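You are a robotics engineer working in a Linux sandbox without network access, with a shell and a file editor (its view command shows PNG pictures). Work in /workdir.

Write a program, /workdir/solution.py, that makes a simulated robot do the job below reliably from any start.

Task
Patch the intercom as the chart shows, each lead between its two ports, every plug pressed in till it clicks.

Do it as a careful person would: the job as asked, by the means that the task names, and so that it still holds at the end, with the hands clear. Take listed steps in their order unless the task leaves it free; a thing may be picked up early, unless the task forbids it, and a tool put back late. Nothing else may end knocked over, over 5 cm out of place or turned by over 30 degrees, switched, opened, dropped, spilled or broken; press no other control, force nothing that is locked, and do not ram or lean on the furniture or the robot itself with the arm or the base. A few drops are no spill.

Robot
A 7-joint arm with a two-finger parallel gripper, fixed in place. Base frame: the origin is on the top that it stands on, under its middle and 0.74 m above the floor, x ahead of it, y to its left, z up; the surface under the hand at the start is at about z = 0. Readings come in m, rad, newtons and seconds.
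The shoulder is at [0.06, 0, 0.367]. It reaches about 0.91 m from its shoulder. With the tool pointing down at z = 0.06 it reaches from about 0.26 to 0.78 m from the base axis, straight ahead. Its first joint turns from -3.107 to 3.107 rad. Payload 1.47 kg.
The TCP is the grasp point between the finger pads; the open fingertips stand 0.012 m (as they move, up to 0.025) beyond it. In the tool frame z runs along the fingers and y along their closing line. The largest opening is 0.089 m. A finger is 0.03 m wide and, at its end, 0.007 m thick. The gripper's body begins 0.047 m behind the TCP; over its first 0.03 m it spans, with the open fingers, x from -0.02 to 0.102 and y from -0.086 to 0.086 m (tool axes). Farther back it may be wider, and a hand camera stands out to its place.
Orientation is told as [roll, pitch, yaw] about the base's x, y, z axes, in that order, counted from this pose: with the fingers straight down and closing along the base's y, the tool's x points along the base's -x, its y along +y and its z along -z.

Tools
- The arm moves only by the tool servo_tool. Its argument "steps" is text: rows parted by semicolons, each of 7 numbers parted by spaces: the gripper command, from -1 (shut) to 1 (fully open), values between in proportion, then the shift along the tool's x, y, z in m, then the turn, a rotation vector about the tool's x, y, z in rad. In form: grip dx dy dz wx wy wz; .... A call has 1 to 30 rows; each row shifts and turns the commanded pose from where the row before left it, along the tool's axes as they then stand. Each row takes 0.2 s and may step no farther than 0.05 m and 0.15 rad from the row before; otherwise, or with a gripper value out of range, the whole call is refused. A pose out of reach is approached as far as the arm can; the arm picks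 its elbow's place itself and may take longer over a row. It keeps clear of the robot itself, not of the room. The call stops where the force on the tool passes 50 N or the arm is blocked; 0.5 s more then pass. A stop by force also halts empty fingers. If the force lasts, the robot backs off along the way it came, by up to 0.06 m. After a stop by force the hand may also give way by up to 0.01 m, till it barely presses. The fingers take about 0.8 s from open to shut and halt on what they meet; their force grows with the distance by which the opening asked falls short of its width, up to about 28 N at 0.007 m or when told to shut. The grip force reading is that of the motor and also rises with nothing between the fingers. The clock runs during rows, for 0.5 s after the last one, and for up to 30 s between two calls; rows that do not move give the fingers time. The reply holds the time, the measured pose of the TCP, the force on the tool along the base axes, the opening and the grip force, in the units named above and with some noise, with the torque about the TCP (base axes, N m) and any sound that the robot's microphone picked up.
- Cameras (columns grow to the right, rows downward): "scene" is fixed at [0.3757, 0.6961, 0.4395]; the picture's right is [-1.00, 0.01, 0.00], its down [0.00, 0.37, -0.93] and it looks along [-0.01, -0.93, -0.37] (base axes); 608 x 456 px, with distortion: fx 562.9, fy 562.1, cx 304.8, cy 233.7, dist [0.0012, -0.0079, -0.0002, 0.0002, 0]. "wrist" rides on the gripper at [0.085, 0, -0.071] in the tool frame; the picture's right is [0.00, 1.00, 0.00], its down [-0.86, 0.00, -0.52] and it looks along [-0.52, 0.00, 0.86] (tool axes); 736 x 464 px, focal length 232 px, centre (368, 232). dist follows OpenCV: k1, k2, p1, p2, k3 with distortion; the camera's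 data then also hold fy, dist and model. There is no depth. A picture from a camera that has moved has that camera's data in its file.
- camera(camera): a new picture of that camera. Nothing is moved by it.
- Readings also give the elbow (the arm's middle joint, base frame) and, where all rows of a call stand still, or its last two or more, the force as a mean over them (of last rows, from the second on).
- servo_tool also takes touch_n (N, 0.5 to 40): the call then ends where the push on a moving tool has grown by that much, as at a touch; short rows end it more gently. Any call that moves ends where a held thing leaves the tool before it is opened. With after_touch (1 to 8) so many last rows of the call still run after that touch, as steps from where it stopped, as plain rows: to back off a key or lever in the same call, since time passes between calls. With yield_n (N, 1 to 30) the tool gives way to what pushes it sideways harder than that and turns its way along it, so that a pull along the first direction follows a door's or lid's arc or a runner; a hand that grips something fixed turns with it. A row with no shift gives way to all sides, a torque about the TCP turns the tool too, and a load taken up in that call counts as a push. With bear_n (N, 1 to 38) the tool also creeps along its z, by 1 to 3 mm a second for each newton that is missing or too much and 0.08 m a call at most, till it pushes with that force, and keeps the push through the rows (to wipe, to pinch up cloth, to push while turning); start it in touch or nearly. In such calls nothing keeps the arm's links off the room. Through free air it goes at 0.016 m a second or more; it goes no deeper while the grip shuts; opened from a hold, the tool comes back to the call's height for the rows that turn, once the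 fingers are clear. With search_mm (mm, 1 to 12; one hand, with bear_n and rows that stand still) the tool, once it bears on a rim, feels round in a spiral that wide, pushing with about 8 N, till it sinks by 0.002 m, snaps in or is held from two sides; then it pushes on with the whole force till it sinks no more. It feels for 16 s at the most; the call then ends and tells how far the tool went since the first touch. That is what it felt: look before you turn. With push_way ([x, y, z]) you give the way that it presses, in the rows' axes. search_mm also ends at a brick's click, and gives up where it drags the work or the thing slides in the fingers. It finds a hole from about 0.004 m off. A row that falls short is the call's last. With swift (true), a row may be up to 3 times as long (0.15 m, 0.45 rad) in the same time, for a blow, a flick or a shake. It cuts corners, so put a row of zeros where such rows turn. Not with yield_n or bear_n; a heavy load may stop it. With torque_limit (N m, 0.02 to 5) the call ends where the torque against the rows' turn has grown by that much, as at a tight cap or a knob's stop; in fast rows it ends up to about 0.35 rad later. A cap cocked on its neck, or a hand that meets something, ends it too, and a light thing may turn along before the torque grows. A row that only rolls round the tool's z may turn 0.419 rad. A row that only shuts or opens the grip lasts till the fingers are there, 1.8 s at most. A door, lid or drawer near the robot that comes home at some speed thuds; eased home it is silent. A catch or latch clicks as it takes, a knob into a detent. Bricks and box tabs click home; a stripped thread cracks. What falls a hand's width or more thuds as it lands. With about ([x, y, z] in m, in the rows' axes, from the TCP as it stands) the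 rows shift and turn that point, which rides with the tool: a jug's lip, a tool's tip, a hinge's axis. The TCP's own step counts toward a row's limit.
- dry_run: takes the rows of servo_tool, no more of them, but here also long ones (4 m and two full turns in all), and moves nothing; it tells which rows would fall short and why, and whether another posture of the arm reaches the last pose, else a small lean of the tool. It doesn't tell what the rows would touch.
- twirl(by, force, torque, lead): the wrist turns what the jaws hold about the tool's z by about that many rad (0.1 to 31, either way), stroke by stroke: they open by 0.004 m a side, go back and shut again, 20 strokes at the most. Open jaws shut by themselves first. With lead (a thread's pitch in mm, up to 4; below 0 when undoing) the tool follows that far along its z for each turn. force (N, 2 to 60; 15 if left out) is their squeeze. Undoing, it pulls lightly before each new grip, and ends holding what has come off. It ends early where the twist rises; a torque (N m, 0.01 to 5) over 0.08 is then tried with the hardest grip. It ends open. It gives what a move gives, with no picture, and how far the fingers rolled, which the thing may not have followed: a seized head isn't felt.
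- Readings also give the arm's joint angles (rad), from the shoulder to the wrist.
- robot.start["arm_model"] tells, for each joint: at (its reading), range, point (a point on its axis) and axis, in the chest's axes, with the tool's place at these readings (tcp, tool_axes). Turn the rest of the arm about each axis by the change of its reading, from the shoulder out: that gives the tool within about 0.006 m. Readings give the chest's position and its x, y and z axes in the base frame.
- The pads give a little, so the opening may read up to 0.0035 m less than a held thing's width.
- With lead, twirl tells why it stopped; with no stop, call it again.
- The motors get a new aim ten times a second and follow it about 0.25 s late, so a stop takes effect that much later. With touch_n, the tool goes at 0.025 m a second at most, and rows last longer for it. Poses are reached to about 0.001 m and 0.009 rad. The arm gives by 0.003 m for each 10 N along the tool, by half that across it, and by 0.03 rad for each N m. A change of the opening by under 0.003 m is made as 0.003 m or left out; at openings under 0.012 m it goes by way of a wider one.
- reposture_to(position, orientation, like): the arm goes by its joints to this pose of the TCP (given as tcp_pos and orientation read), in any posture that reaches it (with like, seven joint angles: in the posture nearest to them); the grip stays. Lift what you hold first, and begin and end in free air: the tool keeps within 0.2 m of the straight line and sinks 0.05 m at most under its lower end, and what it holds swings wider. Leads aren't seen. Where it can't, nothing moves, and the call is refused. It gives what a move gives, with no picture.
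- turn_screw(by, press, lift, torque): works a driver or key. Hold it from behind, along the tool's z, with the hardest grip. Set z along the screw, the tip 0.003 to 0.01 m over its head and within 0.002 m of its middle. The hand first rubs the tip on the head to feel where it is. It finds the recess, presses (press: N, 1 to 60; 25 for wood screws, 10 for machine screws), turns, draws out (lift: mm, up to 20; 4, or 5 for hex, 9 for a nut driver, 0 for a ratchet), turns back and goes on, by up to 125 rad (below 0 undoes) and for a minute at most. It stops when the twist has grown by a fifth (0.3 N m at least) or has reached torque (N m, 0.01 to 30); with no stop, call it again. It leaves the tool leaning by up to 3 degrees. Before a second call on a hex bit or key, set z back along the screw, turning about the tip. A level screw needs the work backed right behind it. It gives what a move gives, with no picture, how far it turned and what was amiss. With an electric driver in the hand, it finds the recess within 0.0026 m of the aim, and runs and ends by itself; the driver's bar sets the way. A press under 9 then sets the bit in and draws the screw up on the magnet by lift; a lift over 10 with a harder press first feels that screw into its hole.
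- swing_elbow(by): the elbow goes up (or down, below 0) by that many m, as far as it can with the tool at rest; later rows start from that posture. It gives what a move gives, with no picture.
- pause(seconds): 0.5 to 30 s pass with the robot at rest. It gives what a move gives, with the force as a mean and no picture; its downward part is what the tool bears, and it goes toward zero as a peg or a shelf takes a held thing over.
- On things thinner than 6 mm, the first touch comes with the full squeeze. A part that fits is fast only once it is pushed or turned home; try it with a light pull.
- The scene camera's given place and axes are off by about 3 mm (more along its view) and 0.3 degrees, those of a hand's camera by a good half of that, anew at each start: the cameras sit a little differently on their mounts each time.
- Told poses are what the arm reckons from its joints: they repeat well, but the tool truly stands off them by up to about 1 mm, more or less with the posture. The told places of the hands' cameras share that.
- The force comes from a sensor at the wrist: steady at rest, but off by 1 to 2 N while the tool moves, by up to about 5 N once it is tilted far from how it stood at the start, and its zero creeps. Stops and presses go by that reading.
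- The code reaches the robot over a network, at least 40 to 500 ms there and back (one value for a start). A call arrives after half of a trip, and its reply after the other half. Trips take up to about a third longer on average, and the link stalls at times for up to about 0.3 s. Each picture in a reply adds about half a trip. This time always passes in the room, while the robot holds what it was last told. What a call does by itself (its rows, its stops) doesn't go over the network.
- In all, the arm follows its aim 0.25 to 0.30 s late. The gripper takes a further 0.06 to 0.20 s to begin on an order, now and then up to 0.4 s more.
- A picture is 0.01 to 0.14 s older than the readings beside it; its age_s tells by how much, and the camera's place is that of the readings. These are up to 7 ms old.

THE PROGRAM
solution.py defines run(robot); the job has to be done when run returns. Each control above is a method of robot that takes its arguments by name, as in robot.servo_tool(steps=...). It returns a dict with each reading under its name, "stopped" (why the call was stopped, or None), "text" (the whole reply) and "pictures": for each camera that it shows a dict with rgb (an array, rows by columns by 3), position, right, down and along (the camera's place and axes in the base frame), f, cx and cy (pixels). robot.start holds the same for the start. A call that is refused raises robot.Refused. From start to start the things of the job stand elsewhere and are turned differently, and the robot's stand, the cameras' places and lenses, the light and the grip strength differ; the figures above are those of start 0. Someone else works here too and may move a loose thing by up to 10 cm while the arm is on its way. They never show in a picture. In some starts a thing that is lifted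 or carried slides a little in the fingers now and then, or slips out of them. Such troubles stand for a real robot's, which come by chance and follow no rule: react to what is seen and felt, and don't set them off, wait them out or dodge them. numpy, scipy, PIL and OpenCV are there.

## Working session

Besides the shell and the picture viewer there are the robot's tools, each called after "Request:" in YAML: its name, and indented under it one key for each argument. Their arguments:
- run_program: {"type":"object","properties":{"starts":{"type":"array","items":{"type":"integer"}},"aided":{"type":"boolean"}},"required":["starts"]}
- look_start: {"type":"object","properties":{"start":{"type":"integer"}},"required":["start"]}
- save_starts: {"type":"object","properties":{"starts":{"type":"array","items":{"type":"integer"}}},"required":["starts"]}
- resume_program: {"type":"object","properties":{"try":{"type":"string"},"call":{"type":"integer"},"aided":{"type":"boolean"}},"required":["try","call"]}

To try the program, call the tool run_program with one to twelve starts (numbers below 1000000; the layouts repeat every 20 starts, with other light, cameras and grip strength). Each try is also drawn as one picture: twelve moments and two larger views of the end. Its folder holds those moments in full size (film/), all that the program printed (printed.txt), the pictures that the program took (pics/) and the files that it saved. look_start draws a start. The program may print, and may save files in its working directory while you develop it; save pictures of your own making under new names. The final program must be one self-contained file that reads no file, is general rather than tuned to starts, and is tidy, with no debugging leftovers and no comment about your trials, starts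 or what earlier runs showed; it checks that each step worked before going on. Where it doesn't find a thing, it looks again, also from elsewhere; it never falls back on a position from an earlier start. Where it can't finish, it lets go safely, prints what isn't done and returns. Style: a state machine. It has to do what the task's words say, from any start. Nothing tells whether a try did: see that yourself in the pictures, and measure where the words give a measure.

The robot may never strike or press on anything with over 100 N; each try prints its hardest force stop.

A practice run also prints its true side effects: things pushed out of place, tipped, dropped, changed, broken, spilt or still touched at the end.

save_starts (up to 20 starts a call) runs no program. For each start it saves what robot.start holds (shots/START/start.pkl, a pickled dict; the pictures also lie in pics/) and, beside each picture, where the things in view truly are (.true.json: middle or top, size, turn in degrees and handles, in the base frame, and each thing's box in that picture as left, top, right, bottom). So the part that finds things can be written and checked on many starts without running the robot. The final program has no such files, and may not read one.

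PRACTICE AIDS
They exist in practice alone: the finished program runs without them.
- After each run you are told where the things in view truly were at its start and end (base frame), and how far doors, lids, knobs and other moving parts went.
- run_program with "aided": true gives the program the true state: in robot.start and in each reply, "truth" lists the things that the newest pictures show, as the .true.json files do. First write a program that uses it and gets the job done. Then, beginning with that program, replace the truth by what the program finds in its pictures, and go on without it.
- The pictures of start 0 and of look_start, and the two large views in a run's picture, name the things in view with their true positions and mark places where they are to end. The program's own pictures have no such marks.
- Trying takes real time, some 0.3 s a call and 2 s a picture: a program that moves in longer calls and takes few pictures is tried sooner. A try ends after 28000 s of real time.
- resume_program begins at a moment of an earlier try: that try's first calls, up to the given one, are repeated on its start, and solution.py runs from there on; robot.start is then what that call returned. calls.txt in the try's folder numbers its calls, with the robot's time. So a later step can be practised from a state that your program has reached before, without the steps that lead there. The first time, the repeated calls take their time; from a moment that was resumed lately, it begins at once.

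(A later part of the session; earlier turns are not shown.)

```bash
cd /workdir; cat src/a_*.py src/b_*.py src/c_*.py
```

```text
"""Patches the intercom as its chart shows.

The wrist camera finds the two port boxes and reads the chart. Each plug is then located from
several views, gripped at a slant, stood upright in the fingers against a wall of a box, and pressed
into its port till it clicks. Lengths are in metres, angles in radians.
"""
import collections
import enum
import functools
import itertools

import cv2
import numpy as np
from scipy import ndimage
from scipy.optimize import least_squares, linear_sum_assignment
from scipy.spatial.transform import Rotation

UP = np.array([0.0, 0.0, 1.0])
TOOL_AT_ZERO = np.diag([-1.0, 1.0, -1.0])


# ---------------------------------------------------------------------------------------- geometry

def unit(v):
    v = np.asarray(v, float)
    return v / np.maximum(np.linalg.norm(v, axis=-1, keepdims=True), 1e-12)


def turn(vector):
    return Rotation.from_rotvec(vector).as_matrix()


def turn_between(a, b):
    """Rotation vector, in the axes of a, that takes the orientation a to b."""
    return Rotation.from_matrix(a.T @ b).as_rotvec()


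def heading(angle):
    return np.array([np.cos(angle), np.sin(angle), 0.0])


def bearing(v):
    return float(np.arctan2(v[1], v[0]))


def wrap(angle):
    return (angle + np.pi) % (2 * np.pi) - np.pi


def grid(*axes):
    return np.array(list(itertools.product(*axes)), float)


def tool_axes(nose, back, slant):
    """Tool orientation whose fingers stand `slant` off a plug's nose, the camera on the side `back`."""
    z = np.cos(slant) * nose - np.sin(slant) * back
    x = np.sin(slant) * nose + np.cos(slant) * back
    return np.column_stack([x, np.cross(z, x), z])


def pointing_down(yaw, lean=0.0):
    """Fingers down and the camera toward `yaw`; a lean above zero lowers the camera."""
    return tool_axes(-UP, heading(yaw), lean)


def yaw_of(tools):
    """The turn about the vertical that is in tool orientations, whatever their lean."""
    quaternion = Rotation.from_matrix(tools @ pointing_down(0).T).as_quat()
    return wrap(2 * np.arctan2(quaternion[..., 2], quaternion[..., 3]))


class Block:
    """A cuboid: its middle, its axes as columns and its half sizes."""

    def __init__(self, middle, axes, half):
        self.middle, self.axes, self.half = np.asarray(middle, float), axes, np.asarray(half, float)

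    def point(self, local):
        return self.middle + np.asarray(local, float) @ self.axes.T

    def local(self, points):
        return (points - self.middle) @ self.axes

    def corners(self):
        return self.point(grid(*[(-h, h) for h in self.half]))

    def distance(self, points):
        beyond = np.abs(self.local(points)) - self.half
        return np.linalg.norm(np.maximum(beyond, 0), axis=-1) + np.minimum(beyond.max(-1), 0)

    def entry(self, origin, rays):
        """How far along each ray it enters the block; infinite where it misses."""
        start, way = self.local(origin), rays @ self.axes
        way = np.where(np.abs(way) < 1e-9, 1e-9, way)
        a, b = (-self.half - start) / way, (self.half - start) / way
        near, far = np.minimum(a, b).max(-1), np.maximum(a, b).min(-1)
        return np.where((near < far) & (near > 0), near, np.inf)


def best_of(score, guesses, spread, rounds=8, count=300, shrink=0.65):
    """Raises score(rows of parameters) by ever narrower random search from the best guesses."""
    random = np.random.default_rng(0)
    guesses = np.atleast_2d(np.asarray(guesses, float))
    values, spread = score(guesses), np.asarray(spread, float)
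    for _ in range(rounds):
        elite = np.argsort(-values)[:max(1, count // 25)]
        trials = guesses[random.choice(elite, count)] + spread * random.normal(size=(count, len(spread)))
        guesses = np.vstack([guesses[elite], trials])
        values = np.concatenate([values[elite], score(trials)])
        spread = spread * shrink
    return guesses[np.argmax(values)], float(values.max())


# ------------------------------------------------------------------------------------ hand and arm

FULL_OPENING = 0.089
FINGER_HALF_WIDTH = 0.015
FINGER_REACH = 0.025


def hand_parts(opening):
    """The hand as convex pieces in the tool frame: six of the fingers, then body, cap and camera."""
    inner = opening / 2
    joint_y = inner + 0.026
    joint_z = np.sqrt(0.055 ** 2 - (joint_y - 0.035) ** 2) - 0.091
    tip = joint_z + 0.061

    def prism(outline):
        return np.array([[side * x, y, z] for x, y, z in outline for side in (-1, 1)])

    finger = [
        prism([(.015, inner, tip), (.015, inner + .007, tip), (.016, inner + .009, tip - .02),
               (.016, inner + .012, tip - .045), (.016, inner, tip - .045)]),
        prism([(.012, inner + .004, tip - .036), (.012, inner + .018, tip - .036), (.01, joint_y + .008, joint_z + .004),
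               (.01, joint_y + .008, joint_z - .006), (.012, inner + .004, joint_z - .006)]),
        prism([(.01, joint_y + .008, joint_z + .004), (.008, joint_y + .02, joint_z - .012), (.008, .048, -.085),
               (.012, .012, -.08), (.012, inner + .004, joint_z)])]
    body = np.array([[sx * x, sy * y, z] for x, y, z in [(.024, .044, -.045), (.032, .046, -.09), (.036, .036, -.15)]
                     for sx in (-1, 1) for sy in (-1, 1)])
    cap = grid((-.059, -.036), (-.02, .02), (-.078, -.122))
    camera = np.array([[x, y, z] for x, z in [(.099, -.063), (.113, -.085), (.085, -.102), (.072, -.079)]
                       for y in (-.016, .016)])
    return finger + [part * [1, -1, 1] for part in finger] + [body, cap, camera]


@functools.lru_cache
def hand_cloud(opening):
    """Points all over the hand and the wrist, and how far each is to keep from things."""
    points, margins = [], []
    for index, part in enumerate(hand_parts(opening)):
        finger_end = index in (0, 3)
        cell = 0.008 if finger_end else 0.014
        spread = np.array([a + (b - a) * t for a, b in itertools.combinations(part, 2) for t in np.linspace(0, 1, 9)])
        spread = np.vstack([part, spread[np.unique(np.round(spread / cell), axis=0, return_index=True)[1]]])
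        points.append(spread)
        margins.append(np.full(len(spread), 0.002 if finger_end else 0.006))
    points.append(grid([0], [0], np.arange(-0.29, -0.15, 0.02)))
    margins.append(np.full(len(points[-1]), 0.052))
    return np.vstack(points), np.concatenate(margins)


class Chain:
    """The arm's joints: which poses it reaches with the elbow on top, and at which angles."""

    def __init__(self, start):
        model, chest = start["arm_model"], np.array(start["chest axes"], float)
        self.at, self.limits = np.array(model["at"], float), np.array(model["range"], float)
        self.points = np.array(model["point"]) @ chest + start["chest position"]
        self.tcp = np.array(model["tcp"]) @ chest + start["chest position"]
        self.axes = unit(np.array(model["axis"]) @ chest)
        self.tool = Rotation.from_matrix((np.array(model["tool_axes"]) @ chest).T).as_matrix()
        self.foot = self.points[0] * [1, 1, 0]

    def forward(self, angles):
        """TCP, tool axes, joint points and joint axes for rows of joint angles."""
        rotation, shift = np.tile(np.eye(3), (len(angles), 1, 1)), np.zeros((len(angles), 3))
        points, axes = [], []
        for point, axis, angle in zip(self.points, self.axes, (angles - self.at).T):
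            points.append(rotation @ point + shift)
            axes.append(rotation @ axis)
            rotation = rotation @ turn(angle[:, None] * axis)
            shift = points[-1] - rotation @ point
        return rotation @ self.tcp + shift, rotation @ self.tool, np.stack(points, 1), np.stack(axes, 1)

    def inverse(self, positions, tools):
        """Joint angles for poses, how far these stay inside their limits, and the joints' places."""
        out = positions - 0.25 * tools[:, :, 2] - self.foot
        angles = np.tile([0, 0.3, 0, 2.2, 0, 0.9, 0], (len(positions), 1))
        angles[:, 0] = np.arctan2(out[:, 1], out[:, 0])
        angles[:, 6] = wrap(angles[:, 0] - yaw_of(tools))
        free = [0, 1, 3, 4, 5, 6]
        for _ in range(40):
            tcp, tool, points, axes = self.forward(angles)
            twist = Rotation.from_matrix(tools @ tool.transpose(0, 2, 1)).as_rotvec()
            error = np.hstack([positions - tcp, 0.3 * twist])
            if np.abs(error).max() < 2e-4:
                break
            rates = np.concatenate([np.cross(axes, tcp[:, None] - points), 0.3 * axes], -1)[:, free]
            step = np.linalg.solve(rates @ rates.transpose(0, 2, 1) + 1e-4 * np.eye(6), rates @ error[..., None])[..., 0]
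            angles[:, free] += step / np.maximum(1, np.abs(step).max(1, keepdims=True) / 0.3)
        angles[:, 6] = wrap(angles[:, 6])
        room = np.minimum(angles - self.limits[:, 0], self.limits[:, 1] - angles)
        room[:, 1] = np.minimum(room[:, 1], angles[:, 1] + 0.75)
        room[:, 3] = np.minimum(room[:, 3], angles[:, 3] - 0.55)
        return angles, np.where(np.abs(error).max(1) < 2e-3, room.min(1), -1.0), points


class Arm:
    """The robot's controls, and the pose that it was last told."""

    def __init__(self, robot):
        self.robot, self.chain, self.grip = robot, Chain(robot.start), 1.0
        self.note(robot.start)
        self.aim = self.position, self.axes

    def note(self, reply):
        self.reply, self.position = reply, np.array(reply["tcp_pos"], float)
        self.axes = Rotation.from_euler("xyz", reply["orientation"]).as_matrix() @ TOOL_AT_ZERO
        self.opening, self.force = reply["gripper_width"], np.array(reply["wrist_force"], float)
        self.angles = np.array(reply["joint angles"], float)

    def rows(self, poses, step):
        """Rows from the aim through the poses, each with the pose at which it ends."""
        (position, axes), rows = self.aim, []
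        for goal, goal_axes in poses:
            shift, twist = goal - position, turn_between(axes, goal_axes)
            count = int(max(1, np.ceil(np.linalg.norm(shift) / step - 1e-6), np.ceil(np.linalg.norm(twist) / 0.145)))
            for _ in range(count):
                row = [self.grip, *(shift / count @ axes), *(twist / count)]
                position, axes = position + shift / count, axes @ turn(twist / count)
                rows.append((" ".join(f"{value:.6f}" for value in row), (position, axes)))
        return rows

    def follow(self, poses, step=0.045, **options):
        """Goes through the poses; true if nothing stopped it."""
        rows = self.rows(poses, step)
        for first in range(0, len(rows), 30):
            part = rows[first:first + 30]
            self.note(self.robot.servo_tool(steps="; ".join(text for text, _ in part), **options))
            self.aim = part[-1][1]
            give = 0.004 + 0.001 * np.linalg.norm(self.force)
            astray = (np.linalg.norm(self.position - self.aim[0]) > give
                      or np.linalg.norm(turn_between(self.axes, self.aim[1])) > 0.06)
            if self.reply["stopped"] or astray or "bear_n" in options:
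                self.aim = self.position, self.axes
                return False
        return True

    def shift(self, by, **options):
        return self.follow([(self.aim[0] + by, self.aim[1])], **options)

    def can_follow(self, poses):
        """Asks the robot itself whether it reaches the poses one after the other."""
        kept = [poses[i] for i in np.unique(np.linspace(0, len(poses) - 1, 14).round().astype(int))]
        (position, axes), rows = self.aim, []
        for goal, goal_axes in kept:
            row = [self.grip, *((goal - position) @ axes), *turn_between(axes, goal_axes)]
            rows.append(" ".join(f"{value:.6f}" for value in row))
            position, axes = goal, goal_axes
        return not self.robot.dry_run(steps="; ".join(rows)).get("would fall short")

    def felt_something(self):
        """Whether the last move was ended by a force or by the loss of what was held."""
        return any(word in (self.reply["stopped"] or "") for word in ("force", "left", "blocked"))

    def set_jaws(self, opening):
        """The opening for the moves to come."""
        self.grip = float(np.clip(2 * opening / FULL_OPENING - 1, -1, 1))

    def jaws(self, opening):
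        self.set_jaws(opening)
        self.follow([self.aim])

    def bear(self, force, **options):
        """Presses straight down; true if a click was heard."""
        self.follow([self.aim] * 3, bear_n=force, push_way=(-UP @ self.aim[1]).tolist(), **options)
        return any(word in str(self.reply.get("heard")) for word in ("snap", "click"))

    def reposture(self, position, axes):
        """Goes by the joints to a pose, with the elbow on top."""
        like = self.chain.inverse(position[None], axes[None])[0][0]
        orientation = Rotation.from_matrix(axes @ TOOL_AT_ZERO).as_euler("xyz")
        try:
            self.note(self.robot.reposture_to(position=position.tolist(), orientation=orientation.tolist(),
                                              like=np.clip(like, *self.chain.limits.T).tolist()))
        except self.robot.Refused:
            return False
        self.aim = self.position, self.axes
        return not self.reply["stopped"]

    def picture(self):
        picture = self.robot.camera(camera="wrist")["pictures"]["wrist"]
        return View(picture, self.position, self.axes, self.opening)


# ---------------------------------------------------------------------------------------- pictures

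# Hue (degrees), the hue's leeway and the saturation from which a pixel counts as of that colour.
COLOURS = {"red": (356, 15, 0.40), "orange": (23, 12, 0.46), "yellow": (49, 14, 0.44),
           "green": (135, 45, 0.27), "blue": (222, 22, 0.40)}


def ramp(value, width):
    return np.clip(0.5 + value / width, 0, 1)


class View:
    """One picture of the wrist camera."""

    def __init__(self, picture, tcp, axes, opening):
        self.rgb = np.asarray(picture["rgb"])[..., :3].astype(np.float32)
        self.grey = self.rgb.mean(-1)
        self.f, self.centre = picture["f"], np.array([picture["cx"], picture["cy"]])
        self.told_position = np.array(picture["position"], float)
        self.told_axes = Rotation.from_matrix(np.array([picture[k] for k in ("right", "down", "along")]).T).as_matrix()
        self.tcp, self.tool = tcp, axes
        self.remount(np.zeros(6))
        covered = np.zeros(self.grey.shape, np.uint8)
        for part in hand_parts(opening)[:7]:
            pixels, depth = self.project(tcp + part @ axes.T)
            pixels = pixels[depth > 0.008]
            cv2.fillConvexPoly(covered, cv2.convexHull(np.clip(pixels, -4000, 4000).astype(np.int32)), 1)
        self.hand = covered
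        self.clear = 1 - cv2.dilate(covered, np.ones((13, 13), np.uint8)).astype(np.float32)

    def remount(self, mount):
        """Corrects the told pose by the camera's shift and turn on its mount."""
        self.position = self.told_position + self.told_axes @ mount[:3]
        self.axes = self.told_axes @ turn(mount[3:])

    def project(self, points):
        local = (points - self.position) @ self.axes
        depth = local[..., 2]
        return self.centre + self.f * local[..., :2] / np.maximum(depth, 1e-3)[..., None], depth

    def rays(self, pixels):
        plane = (np.asarray(pixels, float) - self.centre) / self.f
        return np.concatenate([plane, np.ones_like(plane[..., :1])], -1) @ self.axes.T

    def sample(self, image, points):
        """Values of an image at an array (rows, columns, 3) of points; zero outside of it."""
        pixels = np.clip(self.project(points)[0], -10, 5000).astype(np.float32)
        return cv2.remap(image, pixels, None, cv2.INTER_LINEAR)

    def pick(self, image, points):
        """Values of an image at the pixels nearest to any number of points; zero outside of it."""
        pixels, depth = self.project(points)
        column, row = np.clip(np.round(pixels) + 1, 0, np.array(image.shape[::-1]) + 1).astype(int).T
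        return np.pad(image, 1)[row, column] * (depth > 0.01)

    def flatten(self, image, corner, column_step, row_step, size):
        """The image as it lies on a plane: pixel (column, row) is at corner plus so many steps."""
        lens = np.array([[self.f, 0, self.centre[0]], [0, self.f, self.centre[1]], [0, 0, 1]])
        mapping = lens @ self.axes.T @ np.column_stack([column_step, row_step, corner - self.position])
        flat = cv2.warpPerspective(image, mapping, size, flags=cv2.INTER_LINEAR | cv2.WARP_INVERSE_MAP)
        flat[mapping[2, 0] * np.arange(size[0]) + mapping[2, 1] * np.arange(size[1])[:, None] + mapping[2, 2] < 0.01] = 0
        return flat

    def sort_colours(self, white):
        """Works out how much each pixel is of each lead's colour."""
        balanced = cv2.GaussianBlur(self.rgb, (0, 0), 0.6) * (white.mean() / white).astype(np.float32)
        hue, saturation, value = cv2.split(cv2.cvtColor(balanced, cv2.COLOR_RGB2HSV))
        saturation = saturation * value / (value + 10)
        self.colour = {}
        for name, (middle, leeway, least) in COLOURS.items():
            off = np.abs((hue - middle + 180) % 360 - 180)
            self.colour[name] = ramp(leeway - off, 6) * ramp(saturation - least, 0.24) * ramp(value - 16, 12)
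        self.coloured = np.maximum.reduce(list(self.colour.values()))
```

```bash
cd /workdir; cat src/d_*.py src/e_*.py
```

```text
# -------------------------------------------------------------------------------- the two port boxes

ROW_SPACING = 0.14
PORT_OFFSETS = np.array([0.10, 0.05, 0.0, -0.05, -0.10])


class Box(Block):
    """A port box. Its x points away from the robot, its y along the row of ports to the left."""

    def __init__(self, pose, name):
        depth, self.height = {"room": (0.09, 0.030), "exchange": (0.10, 0.055)}[name]
        super().__init__([pose[0], pose[1], self.height / 2], turn(pose[2] * UP), [depth / 2, 0.135, self.height / 2])
        self.pose, self.name = np.array(pose, float), name
        self.ports = self.point([[0, y, self.height / 2] for y in PORT_OFFSETS])

    def lid(self, view, image, cell, reach):
        """The top as seen from above, far side up, `reach` (along x, y) either way from its middle."""
        size = tuple(2 * int(round(r / cell)) + 1 for r in reach[::-1])
        corner = self.point([reach[0], reach[1], self.height / 2])
        return view.flatten(image, corner, -cell * self.axes[:, 1], -cell * self.axes[:, 0], size)


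def placed(poses, points):
    """Points given in a frame on the table, for each row (x, y, yaw) of poses of that frame."""
    c, s = np.cos(poses[:, 2:3]), np.sin(poses[:, 2:3])
    x, y, z = np.asarray(points, float).T
    return np.stack([poses[:, :1] + c * x - s * y, poses[:, 1:2] + s * x + c * y, z + 0 * c], -1)


def find_boxes(views):
    """Rough poses of the pale box and the dark one behind it, told by the row of holes, or None."""
    cell, size, corner = 0.003, (380, 560), np.array([-0.3, -0.84, 0.03])
    plane = (corner, cell * heading(0), cell * heading(np.pi / 2), size)
    levels = [np.log(view.grey + 8) for view in views]
    seen = np.array([view.flatten(view.clear, *plane) > 0.99 for view in views])
    flat = np.array([view.flatten(level, *plane) for view, level in zip(views, levels)])
    dips = np.array([cv2.morphologyEx(image, cv2.MORPH_BLACKHAT, np.ones((7, 7))) for image in flat])
    share = (seen / np.maximum(seen.sum(0), 1)).astype(np.float32)
    dip = cv2.GaussianBlur((np.minimum(dips, 0.9) * share).sum(0), (0, 0), 1.0)
    level = cv2.blur((flat * share).sum(0), (11, 11))

    yaws, scores = np.radians(np.arange(-120, 121, 2)), []
    for yaw in yaws:
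        def moved(image, deep, offsets):
            shifts = [-(deep * heading(yaw) + along * heading(yaw + np.pi / 2))[:2] / cell for along in offsets]
            return np.array([cv2.warpAffine(image, np.column_stack([np.eye(2), shift]), size) for shift in shifts])

        row = moved(dip, 0, PORT_OFFSETS)
        labels = moved(dip, -0.02, PORT_OFFSETS).mean(0)
        blank = moved(dip, 0, PORT_OFFSETS[1:] + 0.025).mean(0) + moved(dip, 0.02, PORT_OFFSETS[1:]).mean(0)
        darker = level - moved(level, ROW_SPACING, PORT_OFFSETS[1:4]).mean(0)
        scores.append(row.mean(0) + row.min(0) + np.minimum(labels, 0.2) - blank + 0.2 * np.clip(darker, -1, 0.7))
    scores, peaks = np.array(scores), []
    for _ in range(8):
        peaks.append(np.unravel_index(np.argmax(scores), scores.shape))
        scores[tuple(slice(max(i - 4, 0), i + 5) for i in peaks[-1])] = -np.inf

    around = np.array([[0, 0], [.002, .003], [-.002, -.003], [.002, -.003], [-.002, .003],
                       [.009, 0], [-.008, 0], [0, .011], [0, -.011], [.008, .008], [.008, -.008]])
    spots = np.array([[dx, y + dy, 0.03] for y in PORT_OFFSETS for dx, dy in around])

    def holes(poses):
        points, total, count = placed(poses, spots), 0, 0
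        for view, level in zip(views, levels):
            value = view.sample(level, points).reshape(len(poses), 5, -1)
            seen = view.sample(view.clear, points).reshape(len(poses), 5, -1).min(-1) > 0.99
            contrast = (value[..., 5:].mean(-1) + value[..., 5:].min(-1)) / 2 - value[..., :5].mean(-1)
            total, count = total + seen * np.clip(contrast, 0, 1.2), count + seen
        contrast = total / np.maximum(count, 1)
        return (contrast.mean(-1) + contrast.min(-1)) / 2

    fits = [best_of(holes, [corner[0] + col * cell, corner[1] + row * cell, yaws[k]], [.002, .002, .015], 5)
            for k, row, col in peaks]
    pose, contrast = max(fits, key=lambda fit: fit[1])
    if contrast < 0.3:
        return None
    return [Box(pose, "room"), Box(pose + ROW_SPACING * heading(pose[2]), "exchange")]


def sight_holes(view, box):
    """Pixels at which the view shows the box's holes, by port."""
    cell, reach, search = 0.0004, (0.016, 0.12), 15
    x, y = np.meshgrid(np.arange(-25, 26) * cell, np.arange(-20, 21) * cell)
    hole = ramp(0.0063 - np.abs(x), cell) * ramp(0.0044 - np.abs(y), cell)
    rim = ramp(0.0071 - np.abs(x), cell) * ramp(0.0052 - np.abs(y), cell) - hole
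    drawn = 1 - hole - 0.45 * rim if box.name == "room" else rim - 0.1 * hole
    drawn = cv2.GaussianBlur(drawn.astype(np.float32), (0, 0), 2.0)
    lid, clear = (box.lid(view, image, cell, reach) for image in (view.grey, view.clear))
    likeness = cv2.copyMakeBorder(cv2.matchTemplate(lid, drawn, cv2.TM_CCOEFF_NORMED), 20, 20, 25, 25, cv2.BORDER_CONSTANT)
    found = {}
    for port, offset in enumerate(PORT_OFFSETS):
        top, left = round(reach[0] / cell) - search, round((reach[1] - offset) / cell) - search
        window = likeness[top:top + 2 * search + 1, left:left + 2 * search + 1]
        row, col = np.unravel_index(np.argmax(window), window.shape)
        inside = 0 < row < 2 * search and 0 < col < 2 * search
        if inside and window[row, col] > 0.6 and clear[top + row, left + col] > 0.99:
            down, right = (np.array([row, col]) - search) + [
                (b - a) / (2 * (2 * m - a - b) + 1e-9) for a, m, b in (window[row - 1:row + 2, col], window[row, col - 1:col + 2])]
            found[port] = view.project(box.point([-down * cell, offset - right * cell, box.height / 2]))[0]
    return found


def survey_boxes(views, boxes):
    """Fits both boxes and the camera's seat on its mount to the holes; None if they do not tally."""
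    names, mount = [box.name for box in boxes], np.zeros(6)
    for _ in range(2):
        sights = [(view, b, port, pixel) for view in views for b, box in enumerate(boxes)
                  for port, pixel in sight_holes(view, box).items()]
        if len({(b, port) for _, b, port, _ in sights}) < 10:
            return None
        start = np.concatenate([mount] + [box.pose for box in boxes])

        def misses(values):
            fitted = [Box(pose, name) for pose, name in zip(values[6:].reshape(2, 3), names)]
            for view in views:
                view.remount(values[:6])
            pixels = [(view.project(fitted[b].ports[port])[0] - pixel) / 0.3 for view, b, port, pixel in sights]
            return np.concatenate(pixels + [values[:3] / 0.002, values[3:6] / 0.004])

        fit = least_squares(misses, start, loss="soft_l1", x_scale=0.001)
        mount, boxes = fit.x[:6], [Box(pose, name) for pose, name in zip(fit.x[6:].reshape(2, 3), names)]
        if np.median(np.abs(misses(fit.x))) > 2.5:
            return None
    return boxes, mount


# --------------------------------------------------------------------------------------- the chart

CHART_LEAN = np.radians(30)
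CHART_ROWS = 0.201 - 0.0445 * np.arange(5)
CHART_PLUGS = (0.124, -0.058)
CHART_LABELS = {"exchange": 0.164, "room": -0.094}


def on_chart(left, up):
    """A point of the chart's face, in a frame at the middle of its lower edge."""
    return [up * np.sin(CHART_LEAN), left, up * np.cos(CHART_LEAN)]


CHART_MARKS = np.array([on_chart(left, up) for up in CHART_ROWS for left in CHART_PLUGS])


def chart_match(views, poses):
    """How well the plugs drawn on a chart at each pose fall on colour, and their borders beside it."""
    inner = [on_chart(left, up) for left in (-.006, .006) for up in (-.004, .004)]
    outer = [on_chart(left, up) for left, up in ((0, .013), (0, -.013), (.014, .007), (-.014, -.007))]
    points = placed(poses, (CHART_MARKS[:, None] + (inner + outer)).reshape(-1, 3))
    face = placed(poses * [0, 0, 1], [[-np.cos(CHART_LEAN), 0, np.sin(CHART_LEAN)]])
    total, count = 0, 0
    for view in views:
        colour = view.sample(view.coloured, points).reshape(len(poses), -1, 2, 4).mean(-1)
        facing = np.clip((unit(view.position - points[:, ::8]) * face).sum(-1) / 0.6, 0, 1) ** 2
        seen = facing * view.sample(view.clear, points[:, ::8])
        total, count = total + (seen * (colour[..., 0] - colour[..., 1])).sum(1), count + seen.sum(1)
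    return total / np.maximum(count, 7)


def find_chart(views, exchange):
    """Pose (x, y, yaw) of the chart behind the exchange, or None."""
    tries = grid(np.arange(0.03, 0.26, 0.008), np.arange(-0.3, 0.3, 0.016), np.radians(np.arange(-32, 33, 4)))
    poses = np.column_stack([exchange.point(tries * [1, 1, 0])[:, :2], exchange.pose[2] + tries[:, 2]])
    middles = placed(poses, CHART_MARKS)
    rough = sum(view.sample(cv2.blur(view.coloured, (7, 7)), middles).sum(1) for view in views)
    pose, match = best_of(lambda rows: chart_match(views, rows), poses[np.argsort(-rough)[:200]], [.005, .005, .03])
    return pose if match > 0.45 else None


def glyph(view, middle, right, up, size):
    """The character printed round `middle`, cut out and brought to one height; None if not plain."""
    cell, pixels = size / 32, 52
    plane = (middle + (up - right) * cell * pixels / 2, right * cell, -up * cell, (pixels, pixels))
    if view.flatten(view.clear * (1 - view.coloured), *plane)[8:-8, 10:-10].min() < 0.5:
        return None
    patch = view.flatten(view.grey, *plane)
    ink = np.abs(patch - np.median(patch))
    full = np.percentile(ink[8:-8, 10:-10], 96)
    labels, count = ndimage.label(ink > 0.5 * full)
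    if full < 12 or not count:
        return None
    mark = labels == 1 + np.argmax(np.bincount(labels[8:-8, 10:-10].ravel(), minlength=count + 1)[1:])
    rows, cols = np.nonzero(mark)
    height = np.ptp(rows) + 1
    if not 26 <= height <= 39 or np.ptp(cols) > 40:
        return None
    scale = 24 / height
    move = [[scale, 0, 16 - scale * (cols.min() + cols.max()) / 2], [0, scale, 16 - scale * (rows.min() + rows.max()) / 2]]
    shape = cv2.GaussianBlur(cv2.warpAffine(mark.astype(np.float32), np.array(move), (33, 33)), (0, 0), 1.0)
    return unit((shape - shape.mean()).ravel())


def read_chart(views, pose, boxes):
    """For each colour the port in either box whose label the chart gives; None if in doubt."""
    marks = placed(pose[None], CHART_MARKS)
    strength = np.array([sum(view.sample(view.colour[name], marks) for view in views).reshape(5, -1).sum(1)
                         for name in COLOURS])
    _, row_of = linear_sum_assignment(-strength)
    if (strength.argmax(0)[row_of] != np.arange(5)).any():
        return None
    axes = turn(pose[2] * UP)

    def mean_glyph(*place):
        shapes = [shape for shape in (glyph(view, *place) for view in views) if shape is not None]
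        return unit(np.mean(shapes, 0)) if shapes else np.zeros(33 * 33)

    wiring = {name: [] for name in COLOURS}
    for box in boxes:
        labels = [mean_glyph(port - 0.022 * box.axes[:, 0], -box.axes[:, 1], box.axes[:, 0], 0.017) for port in box.ports]
        places = placed(pose[None], [on_chart(CHART_LABELS[box.name], up + 0.007) for up in CHART_ROWS])[0]
        written = [mean_glyph(place, -axes[:, 1], axes @ on_chart(0, 1), 0.026) for place in places]
        likeness = np.array(written) @ np.array(labels).T
        rows, ports = linear_sum_assignment(-likeness)
        if likeness[rows, ports].min() < 0.7 or (likeness.argmax(1) != ports).any():
            return None
        for name, row in zip(COLOURS, row_of):
            wiring[name].append(int(ports[row]))
    return wiring


# ------------------------------------------------------------------------- what the hand must avoid

STAND = [Block([-0.105, 0.043, 0.085], np.eye(3), [0.245, 0.174, 0.015]),
         Block([0.03, 0, 0.035], np.eye(3), [0.11, 0.08, 0.035])]
WALL_BEHIND = 0.33


class Site:
    """The table and what stands on it, as far as it is known."""

    def __init__(self, chain):
        self.chain, self.boxes, self.chart = chain, [], None
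        self.seated = {}

    def chart_blocks(self):
        if self.chart is None:
            return []
        foot, axes = self.chart * [1, 1, 0], turn(self.chart[2] * UP)
        return [Block(foot + axes @ on_chart(0, 0.152), axes @ turn([0, CHART_LEAN, 0]), [0.002, 0.21, 0.153]),
                Block(foot + axes @ [0.097, 0, 0], axes, [0.097, 0.21, 0.003])]

    def opaque(self):
        return self.boxes + STAND + self.chart_blocks()[:1]

    def first_hit(self, origin, rays):
        """How far along each ray it meets the table or something opaque."""
        table = origin[2] / np.maximum(-rays[:, 2], 1e-3)
        return np.minimum.reduce([table] + [block.entry(origin, rays) for block in self.opaque()])

    def hidden(self, origin, points, slack):
        """Whether something opaque stands before each point, by more than the slack."""
        distance, rays = np.linalg.norm(points - origin, axis=1), unit(points - origin)
        return np.any([block.entry(origin, rays) < distance - slack for block in self.opaque()], 0)

    def seated_blocks(self, colour=None):
        return [Block(self.boxes[b].ports[port], self.boxes[b].axes, [0.007, 0.008, 0.038])
                for (b, port), lead in self.seated.items() if colour in (None, lead)]

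    def tall_things(self):
        """Blocks that the arm's links could touch, each with a margin."""
        if self.chart is None:
            return [(Block([0, 0, 0], np.eye(3), [2, 2, 0.27]), 0)]
        exchange = self.boxes[1]
        wall = Block(exchange.point([WALL_BEHIND + 0.2, 0, 0]), exchange.axes, [0.2, 1.5, 1.5])
        return [(self.chart_blocks()[0], 0.007), (wall, 0.005)]

    def obstacles(self, airborne):
        """Blocks with margins; `airborne` adds the space that loose cables may take."""
        found = self.tall_things() + [(block, 0.003) for block in STAND + self.chart_blocks()[1:]]
        found.append((Block(self.chain.foot + 0.27 * UP, np.eye(3), [0, 0, 0.15]), 0.066))
        for box in self.boxes:
            found += [(box, 0), (Block(box.middle * [1, 1, 0], box.axes, [0.012, 0.156, 0.007]), 0)]
        found += [(block, 0) for block in self.seated_blocks()]
        if airborne:
            found.append((Block([0, 0, 0], np.eye(3), [2, 2, 0.04]), 0))
            if self.boxes:
                top = 0.115 if self.seated else 0.065
                found.append((Block(self.between_boxes(), self.boxes[0].axes, [0.13, 0.16, top]), 0))
        return found

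    def between_boxes(self):
        return (self.boxes[0].middle + self.boxes[1].middle) / 2 * [1, 1, 0]

    def clearance(self, positions, tools, cloud, airborne=False):
        """For each pose of the tool, how much room is left beyond the margins."""
        local, margins = cloud
        points = positions[:, None] + local @ tools.transpose(0, 2, 1)
        room = (points[..., 2] - np.maximum(margins - 0.002, 0)).min(1) + 0.0003
        for block, margin in self.obstacles(airborne):
            near = block.distance(points[:, ::8]).min(1) < margin + 0.09
            if near.any():
                room[near] = np.minimum(room[near], (block.distance(points[near]) - margins).min(1) - margin)
        return room

    def reachable(self, positions, tools, spare=0.04):
        """Whether the arm reaches each pose with its links clear, and its joint angles there."""
        angles, room, joints = self.chain.inverse(positions, tools)
        links = np.stack([joints[:, 5], joints[:, 6], (joints[:, 3] + 2 * joints[:, 5]) / 3], 1)
        good = room > spare
        for block, margin in self.tall_things():
            good &= block.distance(links).min(1) > margin + 0.06
        return good, angles

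    def crossing(self, start, goal, sweep, bulge):
        """Poses along an arc round the robot, with the hand turning by `sweep`."""
        (a, a_axes), (b, b_axes), foot = start, goal, self.chain.foot
        yaws = yaw_of(a_axes), yaw_of(b_axes)
        leans = [turn_between(pointing_down(yaw), axes) for yaw, axes in zip(yaws, (a_axes, b_axes))]
        polar = np.array([[np.linalg.norm((p - foot)[:2]), bearing(p - foot), p[2]] for p in (a, b)])
        count = 2 + int(max((np.linalg.norm(b - a) + 2 * abs(bulge)) / 0.03, abs(sweep) / 0.125,
                            np.linalg.norm(leans[1] - leans[0]) / 0.125))
        poses = []
        for t in np.linspace(0, 1, count):
            radius, angle, z = polar[0] + t * (polar[1] - polar[0])
            poses.append((foot + (radius + bulge * np.sin(np.pi * t)) * heading(angle) + z * UP,
                          pointing_down(yaws[0] + t * sweep) @ turn(leans[0] + t * (leans[1] - leans[0]))))
        return poses

    def route(self, start, goal, cloud, last_joint, ceiling=0.42):
        """Poses that lead up, across and down from start to goal without a touch, or None."""
        short = wrap(yaw_of(goal[1]) - yaw_of(start[1]))
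        low = min(start[0][2], goal[0][2])
        heights = [low] + [z for z in np.arange(0.10, ceiling + 0.01, 0.04) if z > low + 0.02]
        ways = [(height + 0.5 * abs(bulge) + 0.03 * abs(sweep), height, sweep, bulge) for height in heights
                for sweep in (short, short - np.copysign(2 * np.pi, short)) for bulge in (0, 0.06, -0.08)]
        for _, height, sweep, bulge in sorted(ways):
            ends = [(np.array([*p[:2], max(p[2], height)]), axes) for p, axes in (start, goal)]
            across = self.crossing(*ends, sweep, bulge)
            positions, tools = (np.array(part) for part in zip(*across))
            if self.clearance(positions[1:], tools[1:], cloud, airborne=True).min() < 0:
                continue
            good, angles = self.reachable(positions[1:], tools[1:], 0.01)
            if not good.all() or np.abs(np.diff(angles[:, 6], prepend=last_joint)).max() > 2.5:
                continue
            rise = [across[0]] * 2 if ends[0][0][2] > start[0][2] + 0.005 else []
            sink = [across[-1], goal] if ends[1][0][2] > goal[0][2] + 0.005 else []
            return rise + across[1:] + sink + [goal]
        return None

    def viewpoints(self, target, distance, half_size, now, earlier=(), toward=None, yaw=None):
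        """Poses of the tool from which the camera sees the target past the fingers, the best first."""
        yaw = yaw_of(now[1]) if yaw is None else yaw
        options = grid(np.radians(np.arange(0, 360, 30)), np.radians([36, 24, 8]),
                       yaw + np.radians([0, -30, 30, -60, 60, -90, 90, -135, 135, 180]), [1, 1.15, 1.35, 1.6, 2])
        azimuth, off, yaws, factor = options.T
        sight = np.column_stack([np.sin(off) * np.cos(yaw + azimuth), np.sin(off) * np.sin(yaw + azimuth), np.cos(off)])
        ahead = np.arctan2(-sight[:, 0] * np.cos(yaws) - sight[:, 1] * np.sin(yaws), sight[:, 2])
        leeway = np.maximum(0.4 - half_size / (distance * factor), 0)
        lean = np.clip(0, -ahead - 0.19 - leeway, -ahead - 0.19 + leeway)
        tools = turn(yaws[:, None] * UP) @ turn(lean[:, None] * [0, 1, 0]) @ pointing_down(0)
        cameras = target + sight * distance * factor[:, None]
        positions = cameras - tools @ [0.085, 0, -0.071]
        cost = 1.5 * (factor - 1) + 0.3 * np.abs(yaws - yaw) + 0.3 * np.abs(lean) - 0.6 * off
        cost += 0.5 * np.linalg.norm(positions - now[0], axis=1)
        for position in earlier:
            cost += 2.0 * np.maximum(0, 1 - np.arccos(np.clip(sight @ unit(position - target), -1, 1))) ** 2
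        if toward is not None:
            cost += 3.0 * np.linalg.norm(sight - toward, axis=1)
        for block in self.opaque():
            cost += 2.0 * np.isfinite(block.entry(target + 0.006 * sight, sight))
        cloud, order = hand_cloud(0.03), np.argsort(cost)
        for chunk in np.array_split(order, len(order) // 60):
            chunk = chunk[self.clearance(positions[chunk], tools[chunk], cloud, airborne=True) > 0]
            if len(chunk):
                for index in chunk[self.reachable(positions[chunk], tools[chunk], 0.12)[0]]:
                    yield positions[index], tools[index]
```

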